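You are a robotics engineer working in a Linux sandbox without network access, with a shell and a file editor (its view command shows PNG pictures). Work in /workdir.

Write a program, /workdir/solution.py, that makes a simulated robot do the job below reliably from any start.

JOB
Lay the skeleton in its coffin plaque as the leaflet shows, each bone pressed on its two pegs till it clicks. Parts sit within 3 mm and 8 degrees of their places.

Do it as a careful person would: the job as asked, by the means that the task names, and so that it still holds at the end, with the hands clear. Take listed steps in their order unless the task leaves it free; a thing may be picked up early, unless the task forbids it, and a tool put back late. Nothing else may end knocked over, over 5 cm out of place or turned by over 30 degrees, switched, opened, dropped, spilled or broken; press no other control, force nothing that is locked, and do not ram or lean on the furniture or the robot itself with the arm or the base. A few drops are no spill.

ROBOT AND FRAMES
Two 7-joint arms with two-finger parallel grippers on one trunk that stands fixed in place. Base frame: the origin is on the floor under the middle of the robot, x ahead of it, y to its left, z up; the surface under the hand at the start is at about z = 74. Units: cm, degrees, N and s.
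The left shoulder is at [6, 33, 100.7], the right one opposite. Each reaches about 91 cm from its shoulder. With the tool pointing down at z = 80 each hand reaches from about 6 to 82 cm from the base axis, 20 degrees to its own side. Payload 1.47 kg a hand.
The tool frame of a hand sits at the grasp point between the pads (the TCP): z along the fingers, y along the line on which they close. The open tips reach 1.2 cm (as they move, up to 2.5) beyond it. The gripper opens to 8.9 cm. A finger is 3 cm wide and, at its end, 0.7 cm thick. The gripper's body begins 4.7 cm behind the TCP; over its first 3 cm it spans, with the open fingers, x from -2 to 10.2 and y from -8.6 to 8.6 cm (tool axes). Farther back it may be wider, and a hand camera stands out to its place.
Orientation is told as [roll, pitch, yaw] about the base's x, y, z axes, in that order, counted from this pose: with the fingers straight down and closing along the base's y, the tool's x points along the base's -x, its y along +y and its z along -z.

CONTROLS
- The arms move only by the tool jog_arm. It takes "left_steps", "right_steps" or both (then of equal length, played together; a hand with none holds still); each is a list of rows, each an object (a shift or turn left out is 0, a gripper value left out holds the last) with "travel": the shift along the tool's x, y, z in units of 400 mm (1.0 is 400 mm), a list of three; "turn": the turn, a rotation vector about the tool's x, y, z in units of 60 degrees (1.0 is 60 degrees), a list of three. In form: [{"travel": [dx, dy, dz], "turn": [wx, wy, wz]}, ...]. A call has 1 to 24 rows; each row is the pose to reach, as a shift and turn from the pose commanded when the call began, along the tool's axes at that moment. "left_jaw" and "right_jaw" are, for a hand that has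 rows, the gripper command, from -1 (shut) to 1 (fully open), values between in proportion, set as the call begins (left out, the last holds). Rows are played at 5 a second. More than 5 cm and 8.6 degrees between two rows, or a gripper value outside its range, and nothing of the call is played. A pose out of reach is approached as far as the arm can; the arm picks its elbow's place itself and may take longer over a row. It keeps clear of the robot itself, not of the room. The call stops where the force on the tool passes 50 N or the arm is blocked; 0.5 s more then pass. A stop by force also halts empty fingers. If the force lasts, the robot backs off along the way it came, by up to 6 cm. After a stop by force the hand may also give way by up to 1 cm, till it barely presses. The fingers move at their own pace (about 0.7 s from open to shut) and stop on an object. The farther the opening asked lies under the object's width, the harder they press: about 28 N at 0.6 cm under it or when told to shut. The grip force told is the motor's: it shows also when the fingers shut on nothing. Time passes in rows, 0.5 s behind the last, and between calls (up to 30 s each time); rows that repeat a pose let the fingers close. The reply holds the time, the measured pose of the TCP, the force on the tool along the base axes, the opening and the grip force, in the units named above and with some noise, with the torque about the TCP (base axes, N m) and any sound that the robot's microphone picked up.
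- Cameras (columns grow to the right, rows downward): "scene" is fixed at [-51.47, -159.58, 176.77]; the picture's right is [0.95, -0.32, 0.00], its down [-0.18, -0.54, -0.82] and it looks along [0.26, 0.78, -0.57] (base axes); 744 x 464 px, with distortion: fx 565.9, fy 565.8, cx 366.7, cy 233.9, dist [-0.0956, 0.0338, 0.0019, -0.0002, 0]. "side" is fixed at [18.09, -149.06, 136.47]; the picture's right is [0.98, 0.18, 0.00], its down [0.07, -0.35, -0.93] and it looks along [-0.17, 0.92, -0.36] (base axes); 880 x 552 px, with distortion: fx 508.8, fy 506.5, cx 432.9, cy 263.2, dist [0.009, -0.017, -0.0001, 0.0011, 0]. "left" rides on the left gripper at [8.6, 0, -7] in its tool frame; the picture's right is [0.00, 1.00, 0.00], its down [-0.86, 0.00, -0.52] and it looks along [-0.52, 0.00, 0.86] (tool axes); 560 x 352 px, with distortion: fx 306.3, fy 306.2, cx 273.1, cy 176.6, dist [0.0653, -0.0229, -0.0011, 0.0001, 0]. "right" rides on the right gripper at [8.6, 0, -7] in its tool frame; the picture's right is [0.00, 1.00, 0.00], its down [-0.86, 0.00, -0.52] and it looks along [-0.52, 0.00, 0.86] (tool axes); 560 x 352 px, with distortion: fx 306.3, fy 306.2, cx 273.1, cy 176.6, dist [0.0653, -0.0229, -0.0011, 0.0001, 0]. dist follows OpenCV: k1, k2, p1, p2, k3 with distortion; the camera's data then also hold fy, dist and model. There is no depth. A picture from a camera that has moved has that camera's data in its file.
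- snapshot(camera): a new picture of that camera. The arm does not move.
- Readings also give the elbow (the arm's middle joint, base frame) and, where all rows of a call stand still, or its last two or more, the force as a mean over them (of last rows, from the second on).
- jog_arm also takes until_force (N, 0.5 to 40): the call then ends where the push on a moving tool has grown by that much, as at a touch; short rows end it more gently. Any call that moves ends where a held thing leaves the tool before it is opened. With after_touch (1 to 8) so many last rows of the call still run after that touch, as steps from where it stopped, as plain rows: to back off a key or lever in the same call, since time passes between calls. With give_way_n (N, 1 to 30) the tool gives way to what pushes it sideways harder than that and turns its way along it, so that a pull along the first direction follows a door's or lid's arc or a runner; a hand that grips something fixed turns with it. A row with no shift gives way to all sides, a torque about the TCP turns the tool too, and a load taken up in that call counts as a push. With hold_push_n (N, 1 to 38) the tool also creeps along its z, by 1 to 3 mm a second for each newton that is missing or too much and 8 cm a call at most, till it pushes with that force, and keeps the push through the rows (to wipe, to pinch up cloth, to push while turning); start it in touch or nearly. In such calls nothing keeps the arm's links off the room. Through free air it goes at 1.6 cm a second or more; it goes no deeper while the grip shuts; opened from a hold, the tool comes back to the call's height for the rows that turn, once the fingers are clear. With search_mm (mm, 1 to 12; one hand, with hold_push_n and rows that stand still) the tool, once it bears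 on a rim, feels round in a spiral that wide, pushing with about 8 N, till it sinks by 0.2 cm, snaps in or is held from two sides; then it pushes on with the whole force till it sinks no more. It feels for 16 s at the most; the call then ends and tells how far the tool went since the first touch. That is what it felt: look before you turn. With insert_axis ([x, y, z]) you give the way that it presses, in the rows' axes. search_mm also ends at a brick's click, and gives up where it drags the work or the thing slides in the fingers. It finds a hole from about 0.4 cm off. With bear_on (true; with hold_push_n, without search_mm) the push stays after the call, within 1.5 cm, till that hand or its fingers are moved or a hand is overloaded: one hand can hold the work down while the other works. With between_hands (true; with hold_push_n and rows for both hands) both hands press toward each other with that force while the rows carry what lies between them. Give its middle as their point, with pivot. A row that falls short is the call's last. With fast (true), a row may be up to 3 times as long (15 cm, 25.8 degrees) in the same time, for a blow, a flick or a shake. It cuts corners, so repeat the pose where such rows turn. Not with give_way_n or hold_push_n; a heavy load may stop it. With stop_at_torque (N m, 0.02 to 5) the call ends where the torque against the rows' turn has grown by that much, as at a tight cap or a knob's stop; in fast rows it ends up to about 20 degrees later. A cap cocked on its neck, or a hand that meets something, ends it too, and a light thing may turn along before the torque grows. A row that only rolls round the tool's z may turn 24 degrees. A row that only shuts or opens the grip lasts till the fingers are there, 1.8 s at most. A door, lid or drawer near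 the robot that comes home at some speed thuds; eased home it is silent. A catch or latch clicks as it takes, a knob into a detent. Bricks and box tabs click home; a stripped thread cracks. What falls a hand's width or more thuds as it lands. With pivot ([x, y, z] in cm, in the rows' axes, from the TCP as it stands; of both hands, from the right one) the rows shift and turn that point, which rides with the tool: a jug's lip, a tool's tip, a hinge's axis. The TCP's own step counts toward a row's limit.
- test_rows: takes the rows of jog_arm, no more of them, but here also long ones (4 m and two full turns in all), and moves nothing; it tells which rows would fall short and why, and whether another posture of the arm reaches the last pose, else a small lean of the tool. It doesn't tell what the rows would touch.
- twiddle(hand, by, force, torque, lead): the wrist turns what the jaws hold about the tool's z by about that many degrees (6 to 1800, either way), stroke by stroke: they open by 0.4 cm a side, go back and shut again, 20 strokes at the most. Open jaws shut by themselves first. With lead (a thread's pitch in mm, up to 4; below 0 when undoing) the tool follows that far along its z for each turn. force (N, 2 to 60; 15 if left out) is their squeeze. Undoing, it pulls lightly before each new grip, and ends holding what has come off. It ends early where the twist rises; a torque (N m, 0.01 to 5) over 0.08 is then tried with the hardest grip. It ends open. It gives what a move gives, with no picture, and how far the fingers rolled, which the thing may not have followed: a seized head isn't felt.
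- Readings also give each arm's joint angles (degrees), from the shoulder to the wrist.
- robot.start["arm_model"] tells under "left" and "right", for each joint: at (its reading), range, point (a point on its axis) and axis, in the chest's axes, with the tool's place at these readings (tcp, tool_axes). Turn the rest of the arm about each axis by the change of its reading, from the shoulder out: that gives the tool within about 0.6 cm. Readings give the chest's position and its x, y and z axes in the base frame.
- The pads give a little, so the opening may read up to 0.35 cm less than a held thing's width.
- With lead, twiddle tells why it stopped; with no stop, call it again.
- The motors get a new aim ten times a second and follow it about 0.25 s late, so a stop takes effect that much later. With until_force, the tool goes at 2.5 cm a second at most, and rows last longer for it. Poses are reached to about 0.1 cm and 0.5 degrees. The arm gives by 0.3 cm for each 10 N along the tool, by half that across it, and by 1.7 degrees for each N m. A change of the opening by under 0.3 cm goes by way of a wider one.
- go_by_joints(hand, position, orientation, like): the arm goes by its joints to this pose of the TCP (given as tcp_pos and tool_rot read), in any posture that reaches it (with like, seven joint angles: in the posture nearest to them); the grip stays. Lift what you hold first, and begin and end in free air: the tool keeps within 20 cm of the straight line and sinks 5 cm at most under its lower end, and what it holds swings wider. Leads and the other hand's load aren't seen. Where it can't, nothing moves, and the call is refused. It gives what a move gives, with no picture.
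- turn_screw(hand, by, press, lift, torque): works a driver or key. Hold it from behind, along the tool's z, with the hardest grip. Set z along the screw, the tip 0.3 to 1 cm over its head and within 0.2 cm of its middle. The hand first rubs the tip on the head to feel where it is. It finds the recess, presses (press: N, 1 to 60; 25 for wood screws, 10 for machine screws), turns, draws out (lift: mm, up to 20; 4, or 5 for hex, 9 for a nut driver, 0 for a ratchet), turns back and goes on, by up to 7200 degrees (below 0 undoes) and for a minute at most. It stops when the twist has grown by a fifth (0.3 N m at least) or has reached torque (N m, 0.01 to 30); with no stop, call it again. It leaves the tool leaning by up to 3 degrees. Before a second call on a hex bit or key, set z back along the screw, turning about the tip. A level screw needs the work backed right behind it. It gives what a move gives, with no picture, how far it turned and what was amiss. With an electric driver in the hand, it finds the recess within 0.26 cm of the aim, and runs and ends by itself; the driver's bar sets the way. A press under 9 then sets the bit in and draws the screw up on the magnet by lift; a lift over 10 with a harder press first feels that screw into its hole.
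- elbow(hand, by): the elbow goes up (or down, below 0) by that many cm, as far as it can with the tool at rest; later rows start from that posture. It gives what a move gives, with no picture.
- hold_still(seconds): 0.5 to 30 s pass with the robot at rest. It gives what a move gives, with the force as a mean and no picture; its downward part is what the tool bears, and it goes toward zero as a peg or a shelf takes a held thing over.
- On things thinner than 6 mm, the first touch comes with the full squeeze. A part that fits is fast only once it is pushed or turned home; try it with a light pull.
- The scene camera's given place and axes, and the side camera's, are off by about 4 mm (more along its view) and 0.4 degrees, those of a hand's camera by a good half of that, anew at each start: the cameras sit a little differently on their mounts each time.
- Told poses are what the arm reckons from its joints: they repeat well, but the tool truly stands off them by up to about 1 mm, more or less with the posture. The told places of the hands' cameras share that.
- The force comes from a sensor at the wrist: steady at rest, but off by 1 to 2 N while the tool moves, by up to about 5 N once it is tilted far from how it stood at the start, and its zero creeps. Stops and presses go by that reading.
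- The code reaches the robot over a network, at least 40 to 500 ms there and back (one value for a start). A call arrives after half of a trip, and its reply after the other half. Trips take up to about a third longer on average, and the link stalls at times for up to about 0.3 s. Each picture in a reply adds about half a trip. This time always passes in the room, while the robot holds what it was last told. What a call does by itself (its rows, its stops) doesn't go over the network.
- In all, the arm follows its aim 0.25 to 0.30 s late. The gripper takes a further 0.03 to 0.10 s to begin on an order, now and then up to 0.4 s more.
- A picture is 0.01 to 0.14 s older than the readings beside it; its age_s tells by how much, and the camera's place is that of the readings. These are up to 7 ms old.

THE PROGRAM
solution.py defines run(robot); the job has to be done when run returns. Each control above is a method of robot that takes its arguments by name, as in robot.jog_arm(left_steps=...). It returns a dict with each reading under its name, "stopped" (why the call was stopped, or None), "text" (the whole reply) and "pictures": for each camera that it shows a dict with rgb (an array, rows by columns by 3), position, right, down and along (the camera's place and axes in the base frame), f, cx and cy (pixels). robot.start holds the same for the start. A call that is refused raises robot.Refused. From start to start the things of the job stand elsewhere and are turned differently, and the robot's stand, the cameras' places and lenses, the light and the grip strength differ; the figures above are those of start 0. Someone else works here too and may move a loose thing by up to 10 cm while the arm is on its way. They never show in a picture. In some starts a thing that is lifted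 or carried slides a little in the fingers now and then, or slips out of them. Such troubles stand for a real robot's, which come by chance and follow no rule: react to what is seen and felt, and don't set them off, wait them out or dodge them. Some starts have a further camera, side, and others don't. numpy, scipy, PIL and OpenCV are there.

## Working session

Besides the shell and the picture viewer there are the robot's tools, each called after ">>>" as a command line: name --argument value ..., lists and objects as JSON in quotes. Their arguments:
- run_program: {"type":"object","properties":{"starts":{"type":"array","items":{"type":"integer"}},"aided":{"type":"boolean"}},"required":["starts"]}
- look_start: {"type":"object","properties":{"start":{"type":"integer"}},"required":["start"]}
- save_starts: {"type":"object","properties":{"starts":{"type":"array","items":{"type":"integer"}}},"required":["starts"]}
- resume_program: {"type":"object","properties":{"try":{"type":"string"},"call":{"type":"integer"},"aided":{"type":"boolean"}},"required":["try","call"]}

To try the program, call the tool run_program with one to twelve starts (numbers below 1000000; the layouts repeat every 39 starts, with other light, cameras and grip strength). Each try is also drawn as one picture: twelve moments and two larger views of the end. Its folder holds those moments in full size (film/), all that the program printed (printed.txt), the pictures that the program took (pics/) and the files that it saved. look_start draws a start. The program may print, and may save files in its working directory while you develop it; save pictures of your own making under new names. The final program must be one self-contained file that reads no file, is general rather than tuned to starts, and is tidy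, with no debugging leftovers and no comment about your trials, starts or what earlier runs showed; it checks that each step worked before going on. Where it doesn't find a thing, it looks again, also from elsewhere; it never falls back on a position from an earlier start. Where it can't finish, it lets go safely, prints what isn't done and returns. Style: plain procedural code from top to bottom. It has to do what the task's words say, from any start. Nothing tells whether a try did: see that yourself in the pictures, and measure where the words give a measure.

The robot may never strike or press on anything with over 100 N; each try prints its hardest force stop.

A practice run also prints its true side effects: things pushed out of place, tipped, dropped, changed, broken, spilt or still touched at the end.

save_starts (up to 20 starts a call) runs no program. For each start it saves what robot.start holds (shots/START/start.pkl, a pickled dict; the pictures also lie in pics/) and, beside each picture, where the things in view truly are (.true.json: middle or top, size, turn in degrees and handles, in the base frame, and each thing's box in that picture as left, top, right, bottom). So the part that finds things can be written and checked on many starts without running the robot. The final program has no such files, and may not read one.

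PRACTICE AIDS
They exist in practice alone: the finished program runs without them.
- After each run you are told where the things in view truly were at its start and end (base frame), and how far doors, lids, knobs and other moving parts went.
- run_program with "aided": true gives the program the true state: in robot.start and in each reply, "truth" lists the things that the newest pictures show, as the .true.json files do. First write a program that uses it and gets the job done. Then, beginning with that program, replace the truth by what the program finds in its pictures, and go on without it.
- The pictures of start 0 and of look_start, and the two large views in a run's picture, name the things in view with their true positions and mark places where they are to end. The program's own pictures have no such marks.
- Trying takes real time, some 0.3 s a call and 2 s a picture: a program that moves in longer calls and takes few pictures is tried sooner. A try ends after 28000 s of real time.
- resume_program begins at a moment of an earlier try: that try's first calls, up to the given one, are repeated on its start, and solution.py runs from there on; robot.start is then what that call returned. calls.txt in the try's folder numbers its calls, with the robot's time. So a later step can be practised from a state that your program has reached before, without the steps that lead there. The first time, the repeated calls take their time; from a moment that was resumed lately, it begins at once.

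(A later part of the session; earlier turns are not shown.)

```bash
cd /workdir; cat src/b_vision.py
```

```text
# ----------------------------------------------------------------------------------- pictures


def prepare(picture, mount):
    """A picture with its camera's frame, corrected by the mount's error, and its brightness."""
    u, _, vt = np.linalg.svd(np.column_stack([picture["right"], picture["down"], picture["along"]]))
    told = frame_of(picture["position"], u @ vt)
    rgb = picture["rgb"].astype(np.float32)
    paleness = (rgb[..., 1] + np.minimum(rgb[..., 1], rgb[..., 2])) / 2
    return dict(rgb=rgb, told=told, frame=nudged(told, mount), light=np.log(paleness + 8),
                focal=np.array([picture["f"], picture.get("fy", picture["f"])]),
                centre=np.array([picture["cx"], picture["cy"]]), dist=np.array(picture.get("dist", np.zeros(5))))


def project(view, points, camera=None):
    local = place(np.linalg.inv(view["frame"] if camera is None else camera), points)
    depth = np.maximum(local[..., 2], 1e-3)
    x, y = np.clip(local[..., 0] / depth, -1.3, 1.3), np.clip(local[..., 1] / depth, -1.3, 1.3)
    k1, k2, p1, p2, k3 = view["dist"]
    r2 = x * x + y * y
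    gain = 1 + r2 * (k1 + r2 * (k2 + r2 * k3))
    bent = np.stack([x * gain + 2 * p1 * x * y + p2 * (r2 + 2 * x * x),
                     y * gain + p1 * (r2 + 2 * y * y) + 2 * p2 * x * y], -1)
    return bent * view["focal"] + view["centre"]


def in_picture(view, points, border=2):
    pixels = project(view, points)
    return ((pixels >= border) & (pixels <= np.array(view["rgb"].shape[1::-1]) - 1 - border)).all(-1)


def pixel_size(view, point):
    """How many cm a pixel spans at the point."""
    return place(np.linalg.inv(view["frame"]), point)[2] / view["focal"][0]


def sample(view, layer, points):
    pixels = project(view, points).astype(np.float32)
    return cv2.remap(layer, pixels, None, cv2.INTER_LINEAR, borderMode=cv2.BORDER_REPLICATE)


def grid(low, high, step):
    """Points (x, y) from low to high, with y down the rows and x along the columns."""
    counts = np.round(np.subtract(high, low) / step).astype(int) + 1
    return np.stack(np.meshgrid(low[0] + step * np.arange(counts[0]), low[1] + step * np.arange(counts[1])), -1)


def blur(image, sigma):
    return cv2.GaussianBlur(image.astype(np.float32), (0, 0), sigma)


def disc(radius):
    size = 2 * int(round(radius)) + 1
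    return cv2.getStructuringElement(cv2.MORPH_ELLIPSE, (size, size))


def warmth(rgb):
    """Above zero for wood and pegs, near zero for white, below zero for purple."""
    return np.log((rgb[..., 0] + 8) / (rgb[..., 2] + 8))


def is_purple(rgb):
    return (np.log((rgb[..., 2] + 8) / (rgb[..., 1] + 8)) > 0.1) & (warmth(rgb) < 0.1)


# ------------------------------------------------------------------------------- finding bones

DRAWING_HALF, DRAWING_STEP = 3.6, 0.02
DETAIL = 0.3


@lru_cache(maxsize=None)
def drawing(kind):
    """A bone from above: its shade, its shade without the print, and the distance from its outline."""
    size = int(round(2 * DRAWING_HALF / DRAWING_STEP)) + 1

    def paint(shapes):
        image = np.zeros((size, size), np.uint8)
        for rounding, points in shapes:
            one = np.zeros_like(image)
            cv2.fillPoly(one, [np.round((np.array(points) + DRAWING_HALF) / DRAWING_STEP).astype(np.int32)], 1)
            image |= cv2.distanceTransform(1 - one, cv2.DIST_L2, cv2.DIST_MASK_PRECISE) <= rounding / DRAWING_STEP
        return (image | image[:, ::-1]) > 0

    face = paint(BONES[kind]["face"])
    holes = paint([(HOLE_RADIUS, [hole]) for hole in BONES[kind]["holes"]])
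    blank = np.where(holes, 0.25, np.where(face, 1.0, 0.45))
    outside = (ndimage.distance_transform_edt(~face) - ndimage.distance_transform_edt(face)) * DRAWING_STEP
    return np.where(paint(BONES[kind]["marks"]), 0.3, blank), blank, outside


def look_up(image, points):
    index = ((np.asarray(points) + DRAWING_HALF) / DRAWING_STEP).astype(np.float32)
    return cv2.remap(image.astype(np.float32), index, None, cv2.INTER_LINEAR, borderMode=cv2.BORDER_REPLICATE)


@lru_cache(maxsize=None)
def soft_drawing(kind, softness, printed=True):
    return np.log(blur(drawing(kind)[0 if printed else 1], softness / DRAWING_STEP))


def detail(image, mask, step):
    """What is left inside the mask when slow changes of the light are taken out, scaled to length one."""
    fine = (image - blur(image * mask, DETAIL / step) / (blur(mask, DETAIL / step) + 1e-6))[mask]
    return fine / (np.linalg.norm(fine) + 1e-6)


def fit_bone(view, kind, frame, margin=0.25, free=(0, 1, 5), printed=True):
    """Move the frame of a bone's top face until its drawing fits the picture. Gives frame and likeness.

    The drawing counts up to the margin beyond the outline; free lists the parts of the shift and turn
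    that may change."""
    step = max(round(float(pixel_size(view, frame[:3, 3])), 2), 0.04)
    half = np.ceil((np.array(BONES[kind]["size"]) / 2 + 0.4) / step) * step
    points = grid(-half, half, step)
    mask = look_up(drawing(kind)[2], points) < margin
    wanted = detail(look_up(soft_drawing(kind, step, printed), points), mask, step)
    unit = np.array([step, step, 2 * step, 40 * step, 40 * step, 30 * step])

    def misfit(pose):
        return detail(sample(view, view["light"], place(pose, points)), mask, step) - wanted

    error = misfit(frame)
    for _ in range(12 if free else 0):
        probes = np.diag(unit / 2)[list(free)]
        slopes = np.column_stack([misfit(nudged(frame, probe)) - misfit(nudged(frame, -probe)) for probe in probes])
        move = np.clip(np.linalg.lstsq(slopes, -error, rcond=None)[0], -1.5, 1.5)
        trials = [nudged(frame, 2 * gain * move @ probes) for gain in (0.5, 1, 2)]
        errors = [misfit(trial) for trial in trials]
        best = int(np.argmin([e @ e for e in errors]))
        if errors[best] @ errors[best] > error @ error - 1e-4:
            break
        frame, error = trials[best], errors[best]
    return frame, 1 - error @ error / 2


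SEARCH_STEP = 0.15


@lru_cache(maxsize=None)
def search_patterns(kind):
    """For every tenth degree of turn: the yaw, the bone's pattern and its mask."""
    half = np.ceil((np.hypot(*BONES[kind]["size"]) / 2 + 0.2) / SEARCH_STEP) * SEARCH_STEP
    points = grid((-half, -half), (half, half), SEARCH_STEP)
    shade = soft_drawing(kind, SEARCH_STEP)
    shade = shade - blur(shade, DETAIL / DRAWING_STEP)
    patterns = []
    for yaw in range(0, 180 if BONES[kind]["reversible"] else 360, 10):
        local = place(flat_frame(0, 0, 0, -yaw), points)[..., :2]
        mask = (look_up(drawing(kind)[2], local) < 0.3).astype(np.float32)
        pattern = look_up(shade, local) * mask
        patterns.append((yaw, pattern / np.linalg.norm(pattern), mask))
    return patterns


def find_bones(view, low, high, height, kinds=tuple(BONES)):
    """The bones whose top faces lie at that height between the corners low and high, best first."""
    points = place(flat_frame(0, 0, height, 0), grid(low, high, SEARCH_STEP))
    seen = in_picture(view, points, border=8)
    if not seen.any():
        return []
    rows, columns = np.nonzero(seen)
    window = np.s_[max(rows.min() - 8, 0):rows.max() + 9, max(columns.min() - 8, 0):columns.max() + 9]
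    points, seen = points[window], seen[window]
    smoothing = max(0.7 * SEARCH_STEP / pixel_size(view, points[seen].mean(0)), 0.5)
    light = sample(view, blur(view["light"], smoothing), points)
    fine = light - blur(light, DETAIL / SEARCH_STEP)
    fine /= np.sqrt(blur(fine * fine, 2.0) + 0.03 ** 2)
    scores, yaws = np.zeros((2, len(kinds)) + fine.shape, np.float32)
    for index, kind in enumerate(kinds):
        for yaw, pattern, mask in search_patterns(kind):
            score = cv2.filter2D(fine, -1, pattern) / np.sqrt(cv2.filter2D(fine * fine, -1, mask) + 0.1 * mask.sum())
            yaws[index][score > scores[index]] = yaw
            scores[index] = np.maximum(scores[index], score)
    best = scores.max(0) * seen
    peaks = np.argwhere((best == ndimage.maximum_filter(best, 15)) & (best > 0.47))
    found = []
    for row, column in sorted(peaks, key=lambda peak: -best[tuple(peak)])[:24]:
        near = np.s_[max(row - 6, 0):row + 7, max(column - 6, 0):column + 7]
        fits = []
        for index in np.argsort([-score[near].max() for score in scores])[:3]:
            if fits and (fits[0]["likeness"] < 0.6 or scores[index][near].max() < 0.7 * best[row, column]):
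                break
            at = np.unravel_index(scores[index][near].argmax(), scores[index][near].shape)
            for turn in (0, 180) if kinds[index] in ("foot", "hand") else (0,):
                frame, likeness = fit_bone(view, kinds[index], flat_frame(*points[near][at], yaws[index][near][at] + turn))
                fits.append(dict(kind=kinds[index], frame=frame, likeness=likeness))
        found.append(max(fits, key=lambda fit: fit["likeness"]))
    bones = []
    for bone in sorted(found, key=lambda fit: -fit["likeness"]):
        if bone["likeness"] > 0.68 and not any(covers(other, bone["frame"][:3, 3], 0.6) for other in bones):
            bones.append(bone)
    return bones


def distance_from(bone, points):
    """How far the points lie outside the bone's outline, seen from above."""
    local = place(np.linalg.inv(bone["frame"]), np.reshape(points, (1, -1, 3)))[..., :2]
    beyond = np.linalg.norm(np.maximum(np.abs(local) - DRAWING_HALF, 0), axis=-1)
    return (look_up(drawing(bone["kind"])[2], local) + beyond)[0]


def covers(bone, point, margin):
    return distance_from(bone, point)[0] < margin


# ------------------------------------------------------------------ finding the plaque and pegs


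def outside_plaque(points):
    """How far points of the plaque's frame lie outside its purple face (below zero: inside)."""
    edges = np.roll(PURPLE_FACE, -1, 0) - PURPLE_FACE
    outward = np.column_stack([-edges[:, 1], edges[:, 0]]) / np.linalg.norm(edges, axis=1)[:, None]
    return (np.asarray(points)[..., :2] @ outward.T - (PURPLE_FACE * outward).sum(1)).max(-1)


def purple_votes(view):
    """1 where the picture is purple, -1 where it is not, and 0 where it is too dark to tell."""
    rgb = blur(view["rgb"], 0.8)
    return np.where(is_purple(rgb), 1.0, np.where(rgb.max(-1) > 40, -1.0, 0.0)).astype(np.float32)


def plaque_pattern(points):
    outside = outside_plaque(points)
    return (np.where(outside < 0, 1.0, -1.0) * (np.abs(outside) < 2.0)).astype(np.float32)


def find_plaque(views, table):
    """The plaque's frame (on the table) by its purple outline, or None."""
    height = table + PLAQUE_THICKNESS
    votes = [purple_votes(view) for view in views]

    def vote_at(points):
        each = [sample(view, vote, points) * in_picture(view, points) for view, vote in zip(views, votes)]
        return np.clip(np.sum(each, 0), -1, 1).astype(np.float32)

    points = place(flat_frame(0, 0, height, 0), grid((10, -70), (110, 70), 0.6))
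    vote = vote_at(points)
    local = grid((-16.8, -16.8), (16.8, 16.8), 0.6)
    best = (0, None)
    for yaw in range(0, 360, 4):
        pattern = plaque_pattern(place(flat_frame(0, 0, 0, -yaw), local))
        _, score, _, (column, row) = cv2.minMaxLoc(cv2.filter2D(vote, -1, pattern / np.abs(pattern).sum()))
        if score > best[0]:
            best = (score, flat_frame(*points[row, column], yaw))
    if best[0] < 0.45:
        return None
    frame = best[1]
    local = grid((-10, -15), (10, 15), 0.15)
    pattern = plaque_pattern(local) * (np.abs(outside_plaque(local)) < 1.0)
    for step in (0.4, 0.4, 0.2, 0.2, 0.1, 0.1, 0.05):
        for change in np.diag([step, step, 0, 0, 0, 4 * step])[[0, 1, 5]]:
            frame = max((nudged(frame, change * sign) for sign in (0, 1, -1)),
                        key=lambda trial: (vote_at(place(trial, local)) * pattern).sum())
    return nudged(frame, [0, 0, -PLAQUE_THICKNESS, 0, 0, 0])


def find_pegs(view, plaque, pegs, leeway):
    """Look for the pegs within the leeway of where the plaque's frame puts them.

    Gives the numbers of those that are seen, and where they are seen, in that frame."""
    step = 0.06
    points = grid((-8.4, -14.4), (8.4, 14.4), step)
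    world = place(nudged(plaque, [0, 0, PEG_MIDDLE, 0, 0, 0]), points)
    rgb = sample(view, blur(view["rgb"], 0.6), world)
    orange = (rgb[..., 0] - rgb[..., 2]) / (rgb[..., 0] + rgb[..., 2] + 20)
    bumps = cv2.morphologyEx(orange, cv2.MORPH_TOPHAT, disc(0.45 / step))
    around = blur(is_purple(rgb), 0.45 / step)
    bumps *= in_picture(view, world) & (around > 0.4)
    smooth = np.minimum(blur(bumps, 0.15 / step), 0.3)
    shifts = grid((-leeway, -leeway), (leeway, leeway), 0.1).reshape(-1, 1, 2)
    best = (0, pegs)
    for turn in np.linspace(-3, 3, 13) * leeway if len(pegs) > 4 else [0]:
        trials = place(flat_frame(0, 0, 0, turn), pegs)[:, :2] + shifts
        scores = cv2.remap(smooth, ((trials - points[0, 0]) / step).astype(np.float32), None, cv2.INTER_LINEAR).sum(1)
        if scores.max() > best[0]:
            best = (scores.max(), trials[scores.argmax()])
    numbers, seen = [], []
    for number, start in enumerate(best[1]):
        column, row = np.round((start - points[0, 0]) / step).astype(int)
        near = np.s_[max(row - 13, 0):row + 14, max(column - 13, 0):column + 14]
        spot, peak = start, 0
        for _ in range(4):
            values = bumps[near] * (np.linalg.norm(points[near] - spot, axis=-1) < 0.42)
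            peak = values.max(initial=0)
            weights = np.clip(values, 0.25 * peak, 0.6 * peak) - 0.25 * peak + 1e-9
            spot = (points[near] * weights[..., None]).sum((0, 1)) / weights.sum()
        if peak > 0.1 and np.linalg.norm(spot - start) < 0.35 and (values > 0.4 * peak).sum() * step ** 2 > 0.07 \
                and in_picture(view, place(plaque, [*spot, PEG_MIDDLE]), border=12):
            numbers.append(number)
            seen.append(spot)
    return np.array(numbers, int), np.reshape(seen, (-1, 2))


def fit_plaque(plaque, pegs, seen, weights):
    """The plaque's frame that puts the pegs where they are seen, and what is left over at each peg."""
    def left_over(change):
        return place(flat_frame(change[0], change[1], 0, change[2]), pegs)[:, :2] - seen

    fit = least_squares(lambda change: np.append(left_over(change) * weights[:, None], 0.04 * change[2]),
                        [*np.median(seen - pegs, 0), 0], loss="soft_l1", f_scale=0.04)
    return nudged(plaque, [fit.x[0], fit.x[1], 0, 0, 0, fit.x[2]]), np.linalg.norm(left_over(fit.x), axis=1)


# ------------------------------------------------------------------- finding what is in the way

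MAP_LOW, MAP_HIGH, MAP_STEP = np.array([10.0, -70.0]), np.array([110.0, 70.0]), 0.5
CHAIR_HEIGHT, CHAIR_REACH = 18.0, 53.0


def find_edge(views, table, plaque):
    """The y of the table's right edge: the straight line at which the picture turns dark."""
    points = place(flat_frame(0, 0, table, 0), grid((32, MAP_LOW[1]), (78, plaque[1, 3] - 20), MAP_STEP))
    light = np.max([sample(view, view["light"], points) * in_picture(view, points) for view in views], axis=0)
    steps = np.median((light[2:] - light[:-2]) * (light[:-2] > 0), axis=1)
    return points[1 + steps.argmax() if steps.max() > 0.25 else (light.min(1) > 0).argmax(), 0, 1]


def map_obstacles(views, table, plaque):
    """How high things reach over each spot: the leaflets, which lean away from the robot, and the
    back of the chair, which stands by the near half of the table's right edge."""
    points = place(flat_frame(0, 0, table, 0), grid(MAP_LOW, MAP_HIGH, MAP_STEP))
    from_plaque = outside_plaque(place(np.linalg.inv(plaque), points))
    paper, wood = np.zeros((2,) + from_plaque.shape, bool)
    for view in views:
        rgb = sample(view, blur(view["rgb"], 1.0), points)
        seen = in_picture(view, points) & (from_plaque > 1.5)
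        table_top = seen & (from_plaque < 22) & (warmth(rgb) > 0.2)
        if table_top.sum() < 400:
            continue
        green = np.percentile(rgb[table_top][:, 1], 70)
        usual = np.median(warmth(rgb[table_top & (rgb[..., 1] > 0.8 * green)]))
        paper |= seen & (warmth(rgb) < 0.45 * usual) & (rgb[..., 1] > 0.9 * green)
        wood |= seen & (warmth(rgb) > 0.75 * usual) & (rgb[..., 1] > 0.6 * green)
    labels, _ = ndimage.label(ndimage.binary_closing(paper & ~wood))
    sheets = np.zeros(paper.shape, np.uint8)
    for label, (rows, columns) in enumerate(ndimage.find_objects(labels), 1):
        cells = np.argwhere(labels == label)[:, ::-1].astype(np.int32)
        if (rows.stop - rows.start) * MAP_STEP > 9 and points[0, columns.stop - 1, 0] > plaque[0, 3] + 12:
            cv2.fillConvexPoly(sheets, cv2.convexHull(cells), 1)
    behind = np.maximum.accumulate(sheets, axis=1) & ~ndimage.binary_opening(wood, iterations=2)
    heights = ndimage.maximum_filter(np.minimum(LEAFLET_SLOPE * MAP_STEP * np.cumsum(behind, axis=1), 30) * behind, 5)
    heights[(points[..., 1] < find_edge(views, table, plaque) - 2) & (points[..., 0] < CHAIR_REACH)] = CHAIR_HEIGHT
    return heights
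```

```bash
cd /workdir; cat src/c_motion.py
```

```text
# -------------------------------------------------------------------------------- the two arms

SIDE = {"left": 1, "right": -1}
CAMERA_TILT = 31.14
CAMERA_IN_TOOL = nudged(flat_frame(8.57, 0, -7.055, 90), [0, 0, 0, -CAMERA_TILT, 0, 0])
FULL_OPENING = 8.89
EASY_POSTURE = [-40, -30, 20, 140, 15, 65, -25]
TOOL_DOWN = np.diag([-1.0, 1.0, -1.0])
HAND_HULL = np.array([(x, y, z) for x in (7.0, 10.2) for y in (-2, 2) for z in (-5.2, -8.8)]
                     + [(x, y, z) for x in (-3, 3) for y in (-7.5, -4, 0, 4, 7.5) for z in (-4.7, -9, -14)]
                     + [(x, y, z) for x in (-1.5, 1.5) for y in (-3.5, 0, 3.5) for z in (0, -2.5)])


def shoulder(hand):
    return np.array([6.0, 33.0 * SIDE[hand], 100.7])


def outward(hand, point):
    """The azimuth from the arm's shoulder to the point."""
    return np.degrees(np.arctan2(point[1] - shoulder(hand)[1], point[0] - shoulder(hand)[0]))


def tool_frame(pose):
    ahead, lean = heading(pose[3]), np.radians(pose[4])
    up = np.array([0.0, 0.0, 1.0])
    return frame_of(pose[:3], np.column_stack([ahead * np.cos(lean) + up * np.sin(lean), heading(pose[3] - 90),
                                               ahead * np.sin(lean) - up * np.cos(lean)]))


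def pose_of(hand, frame):
    """The pose nearest to a tool frame, with its azimuth on the turn that the wrist can reach."""
    azimuth, centre = np.degrees(np.arctan2(frame[0, 1], -frame[1, 1])), outward(hand, frame[:3, 3])
    return np.array([*frame[:3, 3], centre + wrap(azimuth - centre), np.degrees(np.arctan2(frame[2, 0], -frame[2, 2]))])


def pose_with(hand, tool_point, point, azimuth, lean):
    """The pose that brings a point of the tool to a point of the room."""
    frame = tool_frame([0, 0, 0, azimuth, lean])
    return pose_of(hand, frame_of(np.asarray(point) - place(frame, tool_point), frame[:3, :3]))


def raised(pose, height, back=0.0):
    return pose + [*(-back * heading(pose[3])[:2]), height, 0, 0]


def finger_corner(opening):
    """The fingers' lowest corner when they lean; their linkage carries them forward as they shut."""
    return np.array([-1.5, 0.0, np.sqrt(5.5 ** 2 - (opening / 2 - 0.9) ** 2) - 3.0])


def measured_frame(job, hand):
    turn = Rotation.from_euler("xyz", job["now"][hand + "_tool_rot"], degrees=True).as_matrix()
    return frame_of(job["now"][hand + "_tcp_pos"], turn @ TOOL_DOWN)


def measured_pose(job, hand):
    return pose_of(hand, measured_frame(job, hand))


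def opening_of(job, hand):
    return job["now"][hand + "_gripper_width"]


def obstacle_height(job, points):
    cells = np.clip(np.round((points[..., :2] - MAP_LOW) / MAP_STEP), 0, (MAP_HIGH - MAP_LOW) / MAP_STEP).astype(int)
    return job["obstacles"][cells[..., 1], cells[..., 0]]


def can_stand(job, hand, pose, slack=0.0):
    """Whether the arm reaches the pose with the hand clear of the leaflets and the chair."""
    frame = tool_frame(pose)
    to_wrist = place(frame, [0, 0, -24.7]) - shoulder(hand)
    along = to_wrist @ frame[:3, 2]
    stretch = np.hypot(along, np.sqrt(to_wrist @ to_wrist - along ** 2) - 7.6)
    if not 20 - 4 * slack < stretch < 63.3 + slack or abs(pose[3] - outward(hand, pose)) > 145 + 15 * slack \
            or pose[1] * SIDE[hand] < -27 - 3 * slack:
        return False
    hull = place(frame, HAND_HULL)
    heights = obstacle_height(job, hull)
    return bool(np.all((heights == 0) | (hull[:, 2] > job["table"][hand] + heights + 1.0 - 1.5 * slack)))


def in_steps(poses, step):
    """The straight lines through the poses, cut into rows."""
    rows = []
    for start, end in zip(poses, poses[1:]):
        count = max(np.linalg.norm((end - start)[:3]) / step, np.linalg.norm((end - start)[3:]) / 7.5, 1)
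        rows += list(np.linspace(start, end, int(np.ceil(count)) + 1)[1:])
    return rows


def glide(job, hand, poses, opening=None, pause=0, step=4.5, until_force=None):
    """Move in straight lines through the poses. True if nothing stopped the hand."""
    path = in_steps([measured_pose(job, hand), *poses], step)
    path += [path[-1]] * pause
    options = {} if until_force is None else {"until_force": until_force}
    if opening is not None:
        options[hand + "_jaw"] = float(np.clip(2 * opening / FULL_OPENING - 1, -1, 1))
    for part in np.array_split(path, np.ceil(len(path) / 22)):
        start = np.linalg.inv(measured_frame(job, hand))
        steps = [start @ tool_frame(pose) for pose in part]
        rows = [{"travel": (frame[:3, 3] / 40).tolist(),
                 "turn": (Rotation.from_matrix(frame[:3, :3]).as_rotvec(degrees=True) / 60).tolist()} for frame in steps]
        job["now"] = job["robot"].jog_arm(**{hand + "_steps": rows}, **options)
        job["heard"] += str(job["now"].get("heard") or "")
        if job["now"]["stopped"]:
            return False
    return True


def set_fingers(job, hand, opening):
    glide(job, hand, [measured_pose(job, hand)], opening=opening, pause=2)


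def settle(job, hand, pose, tolerance):
    """Repeat the move until the fingertips stand within the tolerance of their place, seen from above."""
    tips = [0, 0, 2.0]
    for _ in range(5):
        if np.linalg.norm((place(measured_frame(job, hand), tips) - place(tool_frame(pose), tips))[:2]) < tolerance:
            return
        glide(job, hand, [pose], pause=1)


def feel_down(job, hand, pose, force):
    """Sink slowly toward the pose until the push reaches the force. True at a touch."""
    return not glide(job, hand, [pose], step=0.15, until_force=force)


def route(job, hand, start, goal):
    """Poses that lead from start to goal within reach and round the obstacles, or None."""
    def beside(pose, inward, upward):
        aside = pose + [-np.clip(pose[0] - 42, 0, inward), 0, upward * max(job["table"][hand] + 22 - pose[2], 0), 0, 0]
        return [aside] if inward or upward else []

    ways = [(inward, upward) for inward in (0, 8, 16, 28) for upward in (0, 1)]
    for first, last in sorted(((a, b) for a in ways for b in ways), key=lambda pair: np.sum(np.multiply(pair, [1, 10]))):
        poses = beside(start, *first) + beside(goal, *last) + [goal]
        if all(can_stand(job, hand, pose, slack=0.9) for pose in in_steps([start, *poses], 2.5)):
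            return poses
    return None


def rest_pose(hand):
    return np.array([40.0, 42.0 * SIDE[hand], 100.0, 0.0, 5.0])


def take_posture(job, hand, pose):
    """Go to a pose in free air with the elbow up and every joint far from its limits."""
    turn = Rotation.from_matrix(tool_frame(pose)[:3, :3] @ TOOL_DOWN).as_euler("xyz", degrees=True)
    try:
        job["now"] = job["robot"].go_by_joints(hand=hand, position=pose[:3].tolist(), orientation=turn.tolist(),
                                               like=EASY_POSTURE)
    except job["robot"].Refused:
        return False
    return not job["now"]["stopped"]


def is_at(job, hand, pose):
    error = measured_pose(job, hand) - pose
    return np.linalg.norm(error[:3]) < 0.6 and np.linalg.norm(error[3:]) < 2.5


def is_twisted(job, hand, limit):
    return np.abs(job["now"][hand + "_joint angles"])[[0, 2, 4]].max() > limit


def park(job, hand):
    """Lift the hand off the work and take it to its own side."""
    here = measured_pose(job, hand)
    above = raised(here, max(job["table"][hand] + 7.5 - here[2], 0))
    rest = rest_pose(hand)
    high = np.array([min(here[0], 55), here[1], rest[2], here[3], here[4]])
    glide(job, hand, [above] + (route(job, hand, above, rest) or [high, rest]))
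    take_posture(job, hand, rest)
    job["working"] = None


def travel(job, hand, goal, opening=None):
    """Go to a pose over the table, after the other arm has made room. True on arrival."""
    if job["working"] not in (None, hand):
        park(job, job["working"])
    for attempt in range(3):
        job["working"] = hand
        poses = route(job, hand, measured_pose(job, hand), goal)
        before = opening_of(job, hand)
        if poses:
            glide(job, hand, poses, opening=opening, pause=2)
            if is_at(job, hand, goal) and not is_twisted(job, hand, 155):
                return True
        log("travel short", hand, attempt, goal, poses is not None, measured_pose(job, hand), job["now"]["stopped"], job["now"][hand + "_joint angles"])  # dev
        if opening is None and opening_of(job, hand) < before - 0.5:
            return False
        if attempt == 1 or not poses or is_twisted(job, hand, 155):
            park(job, hand)
    return False


def take_picture(job, hand):
    """A picture by the hand's camera, with the tool's frame at that moment."""
    view = prepare(job["robot"].snapshot(camera=hand)["pictures"][hand], job["mount"][hand])
    return dict(view, tool=view["told"] @ np.linalg.inv(CAMERA_IN_TOOL))


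def look_at(job, hand, point, distance, turn=0.0, leans=(25, 35, 45, 55, 15)):
    """A picture from that distance with the point a little above its middle, or None."""
    for extra in (0, 5, 10):
        for lean in leans:
            azimuth = outward(hand, point) + turn
            tilt = np.radians(lean - CAMERA_TILT + 6)
            ray = np.sin(tilt) * heading(azimuth) - [0, 0, np.cos(tilt)]
            pose = pose_with(hand, CAMERA_IN_TOOL[:3, 3], point - (distance + extra) * ray, azimuth, lean)
            if pose[2] > job["table"][hand] + 6.5 and can_stand(job, hand, pose):
                return take_picture(job, hand) if travel(job, hand, pose) else None
    return None
```

```bash
cd /workdir; cat src/d_task.py
```

```text
# ------------------------------------------------------------------- getting to know the table

ALL_PEGS = np.vstack([pegs_of(slot) for slot in SLOTS])


def plaque_for(job, hand):
    """The plaque's frame at the table's height as this arm reckons it."""
    return flat_frame(*job["plaque"][:2, 3], job["table"][hand], yaw_of(job["plaque"]))


def sweep(job, hand, middle, shift=0.0):
    """Pictures of the near, middle and far part of the table on the hand's side."""
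    views = []
    for x, aside, lean in ((46, 15, 12), (53, 22, 27), (60, 14, 36), (66, 21, 53)):
        camera = [x + shift / 2, middle + SIDE[hand] * (aside + shift), job["table"][hand] + 30]
        pose = pose_with(hand, CAMERA_IN_TOOL[:3, 3], camera, 3 * shift * SIDE[hand], lean)
        if travel(job, hand, pose, opening=0):
            views.append(take_picture(job, hand))
    return views


def touch_plaque(job, hand):
    """Feel how high the plaque's face lies, between the rows of pegs for the legs, and so the table."""
    plaque = plaque_for(job, hand)
    spot = place(plaque, [0, -6.0, PLAQUE_THICKNESS])
    for lean in (10, 20, 30, 40):
        for turn in (90, 270):
            pose = pose_with(hand, finger_corner(0), spot, yaw_of(plaque) + turn, lean)
            if can_stand(job, hand, raised(pose, 3)) and travel(job, hand, raised(pose, 3), opening=0):
                glide(job, hand, [raised(pose, 1.3)])
                touched = feel_down(job, hand, raised(pose, -1.2), 3)
                height = place(measured_frame(job, hand), finger_corner(0))[2]
                glide(job, hand, [raised(pose, 4)])
                return height - PLAQUE_THICKNESS if touched else None
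    return None


def calibrate(job, hand, views):
    """Find the error of the camera's mount, and the table's height, from the pegs and from one touch."""
    centre = place(plaque_for(job, hand), [0, -1.5, PLAQUE_THICKNESS])
    views = views + [look_at(job, hand, centre, 20, turn, leans)
                     for turn, leans in ((-55, (12, 25, 35, 45)), (55, (12, 25, 35, 45)), (0, (35, 45, 55)))]
    sightings = []
    for view in filter(None, views):
        plaque = plaque_for(job, hand)
        numbers, seen = find_pegs(view, plaque, ALL_PEGS, 1.2)
        if len(numbers) >= 8:
            job["plaque"], errors = fit_plaque(plaque, ALL_PEGS[numbers], seen, np.ones(len(numbers)))
            pixels = project(view, place(nudged(plaque, [0, 0, PEG_MIDDLE, 0, 0, 0]), seen))
            sightings.append((view, ALL_PEGS[numbers][errors < 0.3], pixels[errors < 0.3]))
    if len(sightings) < 3:
        return False
    felt = touch_plaque(job, hand)
    if felt is None:
        return False

    def misfit(unknown):
        mount, pegs = unknown[:6], flat_frame(unknown[6], unknown[7], unknown[8] + PEG_MIDDLE, unknown[9])
        errors = [(project(view, place(pegs, which), nudged(view["told"], mount)) - pixels).ravel()
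                  for view, which, pixels in sightings]
        return np.concatenate(errors + [mount / [0.3, 0.3, 0.3, 0.3, 0.3, 0.3], [(unknown[8] - felt) / 0.03]])

    fit = least_squares(misfit, [*np.zeros(6), *job["plaque"][:2, 3], felt, yaw_of(job["plaque"])], loss="soft_l1")
    log("calibrate", hand, [len(s[1]) for s in sightings], fit.x, "felt", felt, "res", np.median(np.abs(fit.fun)), np.percentile(np.abs(fit.fun), 90))  # dev
    if np.percentile(np.abs(fit.fun), 90) > 2.0 or np.abs(fit.x[:6]).max() > 1.5:
        return False
    job["mount"][hand], job["table"][hand] = fit.x[:6], felt
    job["plaque"] = flat_frame(*fit.x[6:])
    for view, _, _ in sightings:
        view["frame"] = nudged(view["told"], job["mount"][hand])
    return True


def locate_plaque(job, hand):
    """Find the plaque anew from above."""
    for distance, turn in ((34, 0), (42, 25), (42, -25)):
        view = look_at(job, hand, job["plaque"][:3, 3], distance, turn)
        plaque = find_plaque([view], job["table"][hand]) if view else None
        if plaque is not None:
            job["plaque"] = plaque
            return True
    return False


def note_bones(job, hand, view, centre=None, radius=None):
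    """Bring the list of loose bones up to date with a picture, or with its part round the centre."""
    low, high = (MAP_LOW, MAP_HIGH) if centre is None else (centre[:2] - radius, centre[:2] + radius)
    found = []
    for bone in find_bones(view, low, high, job["table"][hand] + BONE_THICKNESS):
        middle = bone["frame"][:3, 3]
        bone["pixel"] = pixel_size(view, middle)
        if obstacle_height(job, middle) <= 4 and outside_plaque(place(np.linalg.inv(job["plaque"]), middle)) > 0.5:
            found.append(bone)
    for bone in found:
        same = [old for old in job["bones"] if covers(old, bone["frame"][:3, 3], 0.5)]
        if all(old["likeness"] < bone["likeness"] or old["kind"] == bone["kind"] and centre is not None for old in same):
            job["bones"] = [old for old in job["bones"] if not any(old is one for one in same)] + [bone]
    return found


def forget(job, bone):
    job["bones"] = [other for other in job["bones"] if other is not bone]


def survey(job):
    """Ready both arms and their cameras, and find the plaque, the leaflets and the bones."""
    start = [prepare(job["now"]["pictures"][hand], job["mount"][hand]) for hand in SIDE]
    for hand in SIDE:
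        here = measured_pose(job, hand)
        glide(job, hand, [np.array([*rest_pose(hand)[:3], *here[3:]])])
        if not take_posture(job, hand, rest_pose(hand)):
            return False
    table = job["table"]["left"]
    job["plaque"] = find_plaque(start, table)
    middle = 0.0 if job["plaque"] is None else np.clip(job["plaque"][1, 3], -10, 15)
    views = {hand: sweep(job, hand, middle) for hand in SIDE}
    job["plaque"] = find_plaque(views["left"] + views["right"], table)
    if job["plaque"] is None:
        views = {hand: sweep(job, hand, middle, -4) for hand in SIDE}
        job["plaque"] = find_plaque(views["left"] + views["right"], table)
    if job["plaque"] is None:
        return False
    job["obstacles"] = map_obstacles(start + views["left"] + views["right"], table, job["plaque"])
    dev_survey(job, job["obstacles"], start + views["left"] + views["right"])  # dev
    for hand in ("right", "left"):
        if not (calibrate(job, hand, views[hand])
                or any(locate_plaque(job, hand) and calibrate(job, hand, []) for _ in range(3))):
            return False
        for view in views[hand]:
            view["frame"] = nudged(view["told"], job["mount"][hand])
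            note_bones(job, hand, view)
    log("bones", [(b["kind"], round(b["likeness"], 2)) for b in job["bones"]])  # dev
    return True


def candidates(job, kind):
    """The loose bones of a kind, no more than are still to be laid."""
    wanted = sum(slot[0] == kind for slot in SLOTS) - sum(slot[0] == kind for slot in job["seated"])
    bones = sorted((bone for bone in job["bones"] if bone["kind"] == kind), key=lambda bone: -bone["likeness"])
    return [bone for bone in bones[:wanted] if bone["likeness"] > min(bones[0]["likeness"] - 0.1, 0.85)]


def search(job, kind, round_number):
    """Look over the whole table again, from other places each time, until a bone of the kind is seen."""
    shift = (7, -7, 0, 12)[round_number % 4]
    for hand in sorted(SIDE, key=lambda one: one != job["working"]):
        for view in sweep(job, hand, np.clip(job["plaque"][1, 3], -10, 15), shift):
            note_bones(job, hand, view)
        if candidates(job, kind):
            return


# ------------------------------------------------------------------------------ choosing a grip

TIP_CLEARANCE = 0.25
CARRY_HEIGHT = 3.2
LOOK_BACK = 4.5


def width_across(kind, turn):
    return BONES[kind]["size"][1 if 45 < turn % 180 < 135 else 0]


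def grip_pose(job, hand, kind, frame, turn, lean):
    """The pose that grips the bone with this top face; at turn 0 the camera faces the bone's head end."""
    span = min(3.0, 0.85 / np.tan(np.radians(lean)))
    if 45 < turn % 180 < 135:
        corner = -0.35 * span
    elif BONES[kind]["reversible"]:
        corner = BONES[kind]["waist"] - 0.2
    else:
        corner = BONES[kind]["waist"] * np.cos(np.radians(turn)) - 0.25 * span
    azimuth = yaw_of(frame) + 90 + turn
    point = frame[:3, 3] + corner * heading(azimuth) + [0, 0, TIP_CLEARANCE - BONE_THICKNESS]
    return pose_with(hand, finger_corner(width_across(kind, turn)), point, azimuth, lean)


def finger_room(job, bone, pose, opening):
    """How far the opened fingers stay from the plaque and from the other bones."""
    tip = finger_corner(opening)[2]
    outline = [(x, side * (opening / 2 + y), z) for side in (-1, 1) for y in (0, 0.45, 0.9)
               for x in np.linspace(-1.5, 1.5, 6) for z in (tip, tip - 1.0)]
    points = place(tool_frame(pose), outline)
    points = points[points[:, 2] < points[:, 2].min() + 1.4]
    near = [other for other in job["bones"] if other is not bone and other["likeness"] > 0.78
            and np.linalg.norm(other["frame"][:2, 3] - pose[:2]) < 10]
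    return min([outside_plaque(place(np.linalg.inv(job["plaque"]), points)).min() - 0.45]
               + [distance_from(other, points).min() for other in near])


def picking_cost(job, hand, bone, turn, lean):
    """How awkward it is to pick the bone up in that way, or None if it can't be done."""
    pose = grip_pose(job, hand, bone["kind"], bone["frame"], turn, lean)
    if not (can_stand(job, hand, pose) and can_stand(job, hand, raised(pose, CARRY_HEIGHT))):
        return None
    room = finger_room(job, bone, pose, width_across(bone["kind"], turn) + 0.8)
    if room < 0.1:
        return None
    return (abs(lean - 10) + 0.2 * max(abs(pose[3] - outward(hand, pose)) - 100, 0) + 3 * (hand != job["working"])
            + 20 * max(0.5 - room, 0) + 8 * job["setbacks"].count((bone["kind"], hand, turn)))


def slot_frame(job, hand, slot):
    """The top face of the bone when it sits in its slot."""
    return nudged(plaque_for(job, hand), [*slot[1], PLAQUE_THICKNESS + BONE_THICKNESS, 0, 0, 0])


def hover(pose):
    """Beside a pose on the plaque, from where the camera sees both the held bone and its pegs."""
    return raised(pose, CARRY_HEIGHT - PLAQUE_THICKNESS, LOOK_BACK)


def direct_plans(job, bone, slots):
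    """All ways to take a bone straight to one of the slots."""
    kind = bone["kind"]
    plans = []
    for hand in SIDE:
        for turn in (0, 180):
            for lean in (6, 10, 14, 18, 22, 26, 30):
                cost = picking_cost(job, hand, bone, turn, lean)
                for slot in slots if cost is not None else []:
                    for end in (0, 180) if BONES[kind]["reversible"] else (turn,):
                        pose = grip_pose(job, hand, kind, slot_frame(job, hand, slot), end, lean)
                        if all(can_stand(job, hand, one) for one in (pose, raised(pose, 2), hover(pose))):
                            awkward = 0.4 * max(abs(pose[3] - outward(hand, pose)) - 80, 0) \
                                + 0.1 * np.linalg.norm(pose[:2] - bone["frame"][:2, 3])
                            plans.append(dict(bone=bone, hand=hand, turn=turn, lean=lean, slot=slot,
                                              cost=cost + awkward + max(lean - 18, 0), flip=end - turn))
    return plans


def free_spots(job, bone):
    """Bare places among the kit's parts, the roomiest and best reached by both arms first."""
    others = [other for other in job["bones"] if other is not bone]
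    spots = place(flat_frame(0, 0, 0, 0), grid((34, -30), (66, 40), 2.0).reshape(-1, 2))
    room = np.min([outside_plaque(place(np.linalg.inv(job["plaque"]), spots)) - 0.5]
                  + [distance_from(other, spots) for other in others], axis=0)
    inside = np.array([cv2.pointPolygonTest(job["work area"], tuple(spot[:2]), True) for spot in spots])
    cost = 6 * np.maximum(6.5 - room, 0) + 0.25 * np.linalg.norm(spots[:, :2] - [46, 0], axis=1) + 3 * np.maximum(2 - inside, 0)
    return [spots[index] for index in np.argsort(cost) if room[index] > 3.8 and inside[index] > -3]


def staging_plans(job, bone, slots):
    """Ways to move a bone to a spot, and turn it there, from which it can go straight to a slot."""
    picks = [(picking_cost(job, hand, bone, turn + skew, lean), hand, turn, skew, lean) for hand in SIDE
             for turn in (0, 90, 180, 270) for skew in (0, -20, 20) for lean in (6, 10, 16, 22, 28, 34, 40, 46, 52)]
    picks = sorted((cost + 6 * (turn % 180 > 0) + abs(skew), hand, turn + skew, lean)
                   for cost, hand, turn, skew, lean in picks if cost is not None)
    plans = []
    for spot in free_spots(job, bone)[:60:4] if picks else []:
        for swing in (0, -50, 50, -90, 90):
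            staged = dict(bone, frame=flat_frame(*spot[:2], bone["frame"][2, 3], yaw_of(job["plaque"]) + swing))
            onward = direct_plans(dict(job, bones=[other for other in job["bones"] if other is not bone]), staged, slots)
            for cost, hand, turn, lean in picks[:12] if onward else []:
                pose = grip_pose(job, hand, bone["kind"], staged["frame"], turn, lean)
                if can_stand(job, hand, pose) and can_stand(job, hand, raised(pose, CARRY_HEIGHT)):
                    total = 12 + cost + min(plan["cost"] for plan in onward) + 0.3 * max(abs(pose[3] - outward(hand, pose)) - 80, 0)
                    plans.append(dict(bone=bone, hand=hand, turn=turn, lean=lean, slot=None, staged=staged["frame"], cost=total))
        if plans:
            break
    return plans


def choose_plan(job, bones, slots):
    plans = [plan for bone in bones for plan in direct_plans(job, bone, slots)]
    if not plans or min(plan["cost"] for plan in plans) > 30:
        plans += [plan for bone in bones for plan in staging_plans(job, bone, slots)]
    return min(plans, key=lambda plan: plan["cost"], default=None)


# ---------------------------------------------------------------------------- handling one bone


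def look_closely(job, plan):
    """Check from just above that the bone is still there. Gives the bone as now seen, or None."""
    hand, bone = plan["hand"], plan["bone"]
    pose = grip_pose(job, hand, bone["kind"], bone["frame"], plan["turn"], plan["lean"])
    options = [raised(pose, height, back) for height, back in ((5, 3), (4, 1.5), (CARRY_HEIGHT, 0))]
    above = next(option for option in options if option is options[-1] or can_stand(job, hand, option))
    if not travel(job, hand, above, opening=width_across(bone["kind"], plan["turn"]) + 1.2):
        return None
    forget(job, bone)
    middle = bone["frame"][:3, 3]
    seen = note_bones(job, hand, take_picture(job, hand), middle, 8)
    for one in seen:
        turned = wrap(yaw_of(one["frame"]) - yaw_of(bone["frame"]))
        if BONES[one["kind"]]["reversible"] and abs(turned) > 90:
            one["frame"], turned = nudged(one["frame"], [0, 0, 0, 0, 0, 180]), wrap(turned + 180)
        if one["kind"] == bone["kind"] and np.linalg.norm(one["frame"][:2, 3] - middle[:2]) < 1.5 and abs(turned) < 12:
            log("close look", one["kind"], one["likeness"], one["frame"][:2, 3], yaw_of(one["frame"]), "was", middle[:2])  # dev
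            return one
    log("close look: not there", bone["kind"], middle, [(b["kind"], b["likeness"]) for b in seen])  # dev
    if not any(one["kind"] == bone["kind"] for one in seen):
        look_around(job, hand, middle)
    return None


def look_around(job, hand, point):
    view = look_at(job, hand, np.array([*point[:2], job["table"][hand]]), 28)
    if view:
        note_bones(job, hand, view, point, 18)


def is_holding(job, hand):
    return opening_of(job, hand) > 0.7


def fit_held(view, kind, frame):
    """Fit a held bone by its holes and its print alone; its outline is lost in the hand's shadow."""
    return max((fit_bone(view, kind, nudged(frame, [0, shift, 0, 0, 0, 0]), margin=-0.12) for shift in (0, -0.25, 0.25)),
               key=lambda fit: fit[1])


def pick(job, plan, bone):
    """Grip the bone and lift it. Gives its top face in the tool's frame, or None."""
    hand, kind = plan["hand"], bone["kind"]
    width = width_across(kind, plan["turn"])
    pose = grip_pose(job, hand, kind, bone["frame"], plan["turn"], plan["lean"])
    opening = width + (1.2 if finger_room(job, bone, pose, width + 1.2) > 0.3 else 0.7)
    glide(job, hand, [raised(pose, 2.0), raised(pose, 1.3)], opening=opening, pause=1)
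    settle(job, hand, raised(pose, 1.3), 0.12)
    touched = feel_down(job, hand, raised(pose, -1.0), 3)
    table = place(measured_frame(job, hand), finger_corner(opening_of(job, hand)))[2]
    log("touch", touched, table)  # dev
    if not touched or abs(table - job["table"][hand]) > 0.35:
        glide(job, hand, [raised(pose, CARRY_HEIGHT)])
        return None
    pose[2] += table + BONE_THICKNESS - bone["frame"][2, 3]
    glide(job, hand, [pose])
    set_fingers(job, hand, 0)
    forget(job, bone)
    held = None
    if is_holding(job, hand):
        view = take_picture(job, hand)
        tool = view["tool"]
        middle = place(np.linalg.inv(tool), [*bone["frame"][:2, 3], table + BONE_THICKNESS]) * [1, 0, 1]
        guess = flat_frame(*place(tool, middle), measured_pose(job, hand)[3] - 90 - 90 * round(plan["turn"] / 90))
        frame, likeness = fit_held(view, kind, guess)
        dev_held("gripped", job, hand, view, kind, guess, frame, likeness)  # dev
        if likeness > 0.5 or plan["slot"] is None:
            held = np.linalg.inv(tool) @ (frame if likeness > 0.5 else guess)
    if held is None:
        set_fingers(job, hand, opening)
    glide(job, hand, [raised(pose, CARRY_HEIGHT)])
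    if held is None:
        look_around(job, hand, pose)
    return held


def pose_for(hand, held, frame):
    """The pose that brings the held bone's top face to the frame, as nearly as the hand can lean."""
    nearest = pose_of(hand, frame @ np.linalg.inv(held))
    return pose_with(hand, held[:3, 3], frame[:3, 3], *nearest[3:])


def set_down(job, hand, kind, held, frame):
    """Lay the held bone on the table with its top face at the frame."""
    pose = pose_for(hand, held, frame)
    if travel(job, hand, raised(pose, CARRY_HEIGHT)) and is_holding(job, hand):
        glide(job, hand, [raised(pose, 1.5)])
        feel_down(job, hand, raised(pose, -0.8), 3)
        set_fingers(job, hand, opening_of(job, hand) + 1.0)
        glide(job, hand, [raised(pose, CARRY_HEIGHT)])
        job["bones"].append(dict(kind=kind, frame=frame, likeness=0.9))


def track_plaque(job, hand, view, slot):
    """Correct the plaque's place by the bare pegs, above all the slot's two. False if these aren't seen."""
    pegs = np.vstack([pegs_of(slot)] + [pegs_of(other) for other in SLOTS if other != slot and other not in job["seated"]])
    plaque = plaque_for(job, hand)
    numbers, seen = find_pegs(view, plaque, pegs, 0.6)
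    if not {0, 1} <= set(numbers):
        log("pegs not seen", numbers)  # dev
        return False
    weights = 1 / (1 + np.linalg.norm(pegs[numbers] - slot[1], axis=1) / 4)
    plaque, errors = fit_plaque(plaque, pegs[numbers], seen, weights)
    log("pegs", len(numbers), errors[:2], np.median(errors), plaque[:2, 3], yaw_of(plaque))  # dev
    if errors[:2].max() > 0.15 or np.median(errors * weights) > 0.1:
        return False
    job["plaque"] = plaque
    return True


def seat(job, plan, held):
    """Press the held bone on its pegs. True once it has clicked home."""
    hand, slot, kind = plan["hand"], plan["slot"], plan["bone"]["kind"]
    flip = [0, 0, 0, 0, 0, plan["flip"]]
    for attempt in range(4):
        pose = pose_for(hand, held, nudged(slot_frame(job, hand, slot), flip))
        if not travel(job, hand, hover(pose)) or not is_holding(job, hand):
            log("LOST", job["now"]["text"])  # dev
            return False
        view = take_picture(job, hand)
        tool = view["tool"]
        frame, likeness = fit_held(view, kind, tool @ held)
        dev_held("hover", job, hand, view, kind, tool @ held, frame, likeness)  # dev
        held = np.linalg.inv(tool) @ frame
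        if not track_plaque(job, hand, view, slot):
            locate_plaque(job, hand)
            continue
        pose = pose_for(hand, held, nudged(slot_frame(job, hand, slot), flip))
        glide(job, hand, [raised(pose, 1.8), raised(pose, 1.25)], pause=2)
        settle(job, hand, raised(pose, 1.25), 0.06)
        job["heard"] = ""
        feel_down(job, hand, raised(pose, -0.6), 8)
        log("pressed", measured_pose(job, hand) - pose, job["now"][hand + "_force"], job["heard"], opening_of(job, hand))  # dev
        if "snap" in job["heard"]:
            set_fingers(job, hand, opening_of(job, hand) + 0.8)
            glide(job, hand, [raised(pose, 2.5)])
            return True
        glide(job, hand, [raised(pose, 2.0)])
    spots = free_spots(job, None)
    set_down(job, hand, kind, held, flat_frame(*spots[0][:2], job["table"][hand] + BONE_THICKNESS, yaw_of(job["plaque"]) + plan["flip"]))
    return False


def lay_bone(job, kind, slots):
    """Lay one bone of the kind in one of the slots. True if it sits there."""
    searches = 0
    for _ in range(12):
        plan = choose_plan(job, candidates(job, kind), slots)
        if plan is None:
            if searches == 4:
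                return False
            search(job, kind, searches)
            searches += 1
            continue
        log("PLAN", kind, {k: v for k, v in plan.items() if k not in ("bone", "staged")}, plan["bone"]["frame"][:2, 3], "t", job["now"]["time"])  # dev
        bone = look_closely(job, plan)
        held = pick(job, plan, bone) if bone else None
        if held is None:
            continue
        if plan["slot"] is None:
            set_down(job, plan["hand"], kind, held, plan["staged"])
        elif seat(job, plan, held):
            job["seated"].append(plan["slot"])
            return True
        if not is_holding(job, plan["hand"]):
            look_around(job, plan["hand"], measured_pose(job, plan["hand"]))
    return False


def run(robot):
    job = {"robot": robot, "now": robot.start, "heard": "", "working": None,
           "mount": {hand: np.zeros(6) for hand in SIDE}, "table": {hand: 74.0 for hand in SIDE},
           "obstacles": np.zeros(grid(MAP_LOW, MAP_HIGH, MAP_STEP).shape[:2]),
           "plaque": None, "bones": [], "seated": [], "setbacks": []}
    job["robot"] = dev_wrap(robot, job)  # dev
    if survey(job):
        parts = [bone["frame"][:2, 3] for bone in job["bones"] if bone["likeness"] > 0.85]
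        job["work area"] = cv2.convexHull(np.vstack(parts + [place(job["plaque"], PURPLE_FACE)[:, :2]]).astype(np.float32))
        for kind, places in STEPS:
            for _ in places:
                lay_bone(job, kind, [slot for slot in SLOTS if slot[0] == kind and slot not in job["seated"]])
    if job["working"]:
        park(job, job["working"])
    missing = [slot[0] for slot in SLOTS if slot not in job["seated"]]
    print("Not laid: " + ", ".join(missing) if missing else "All fifteen bones have clicked on their pegs.")
```

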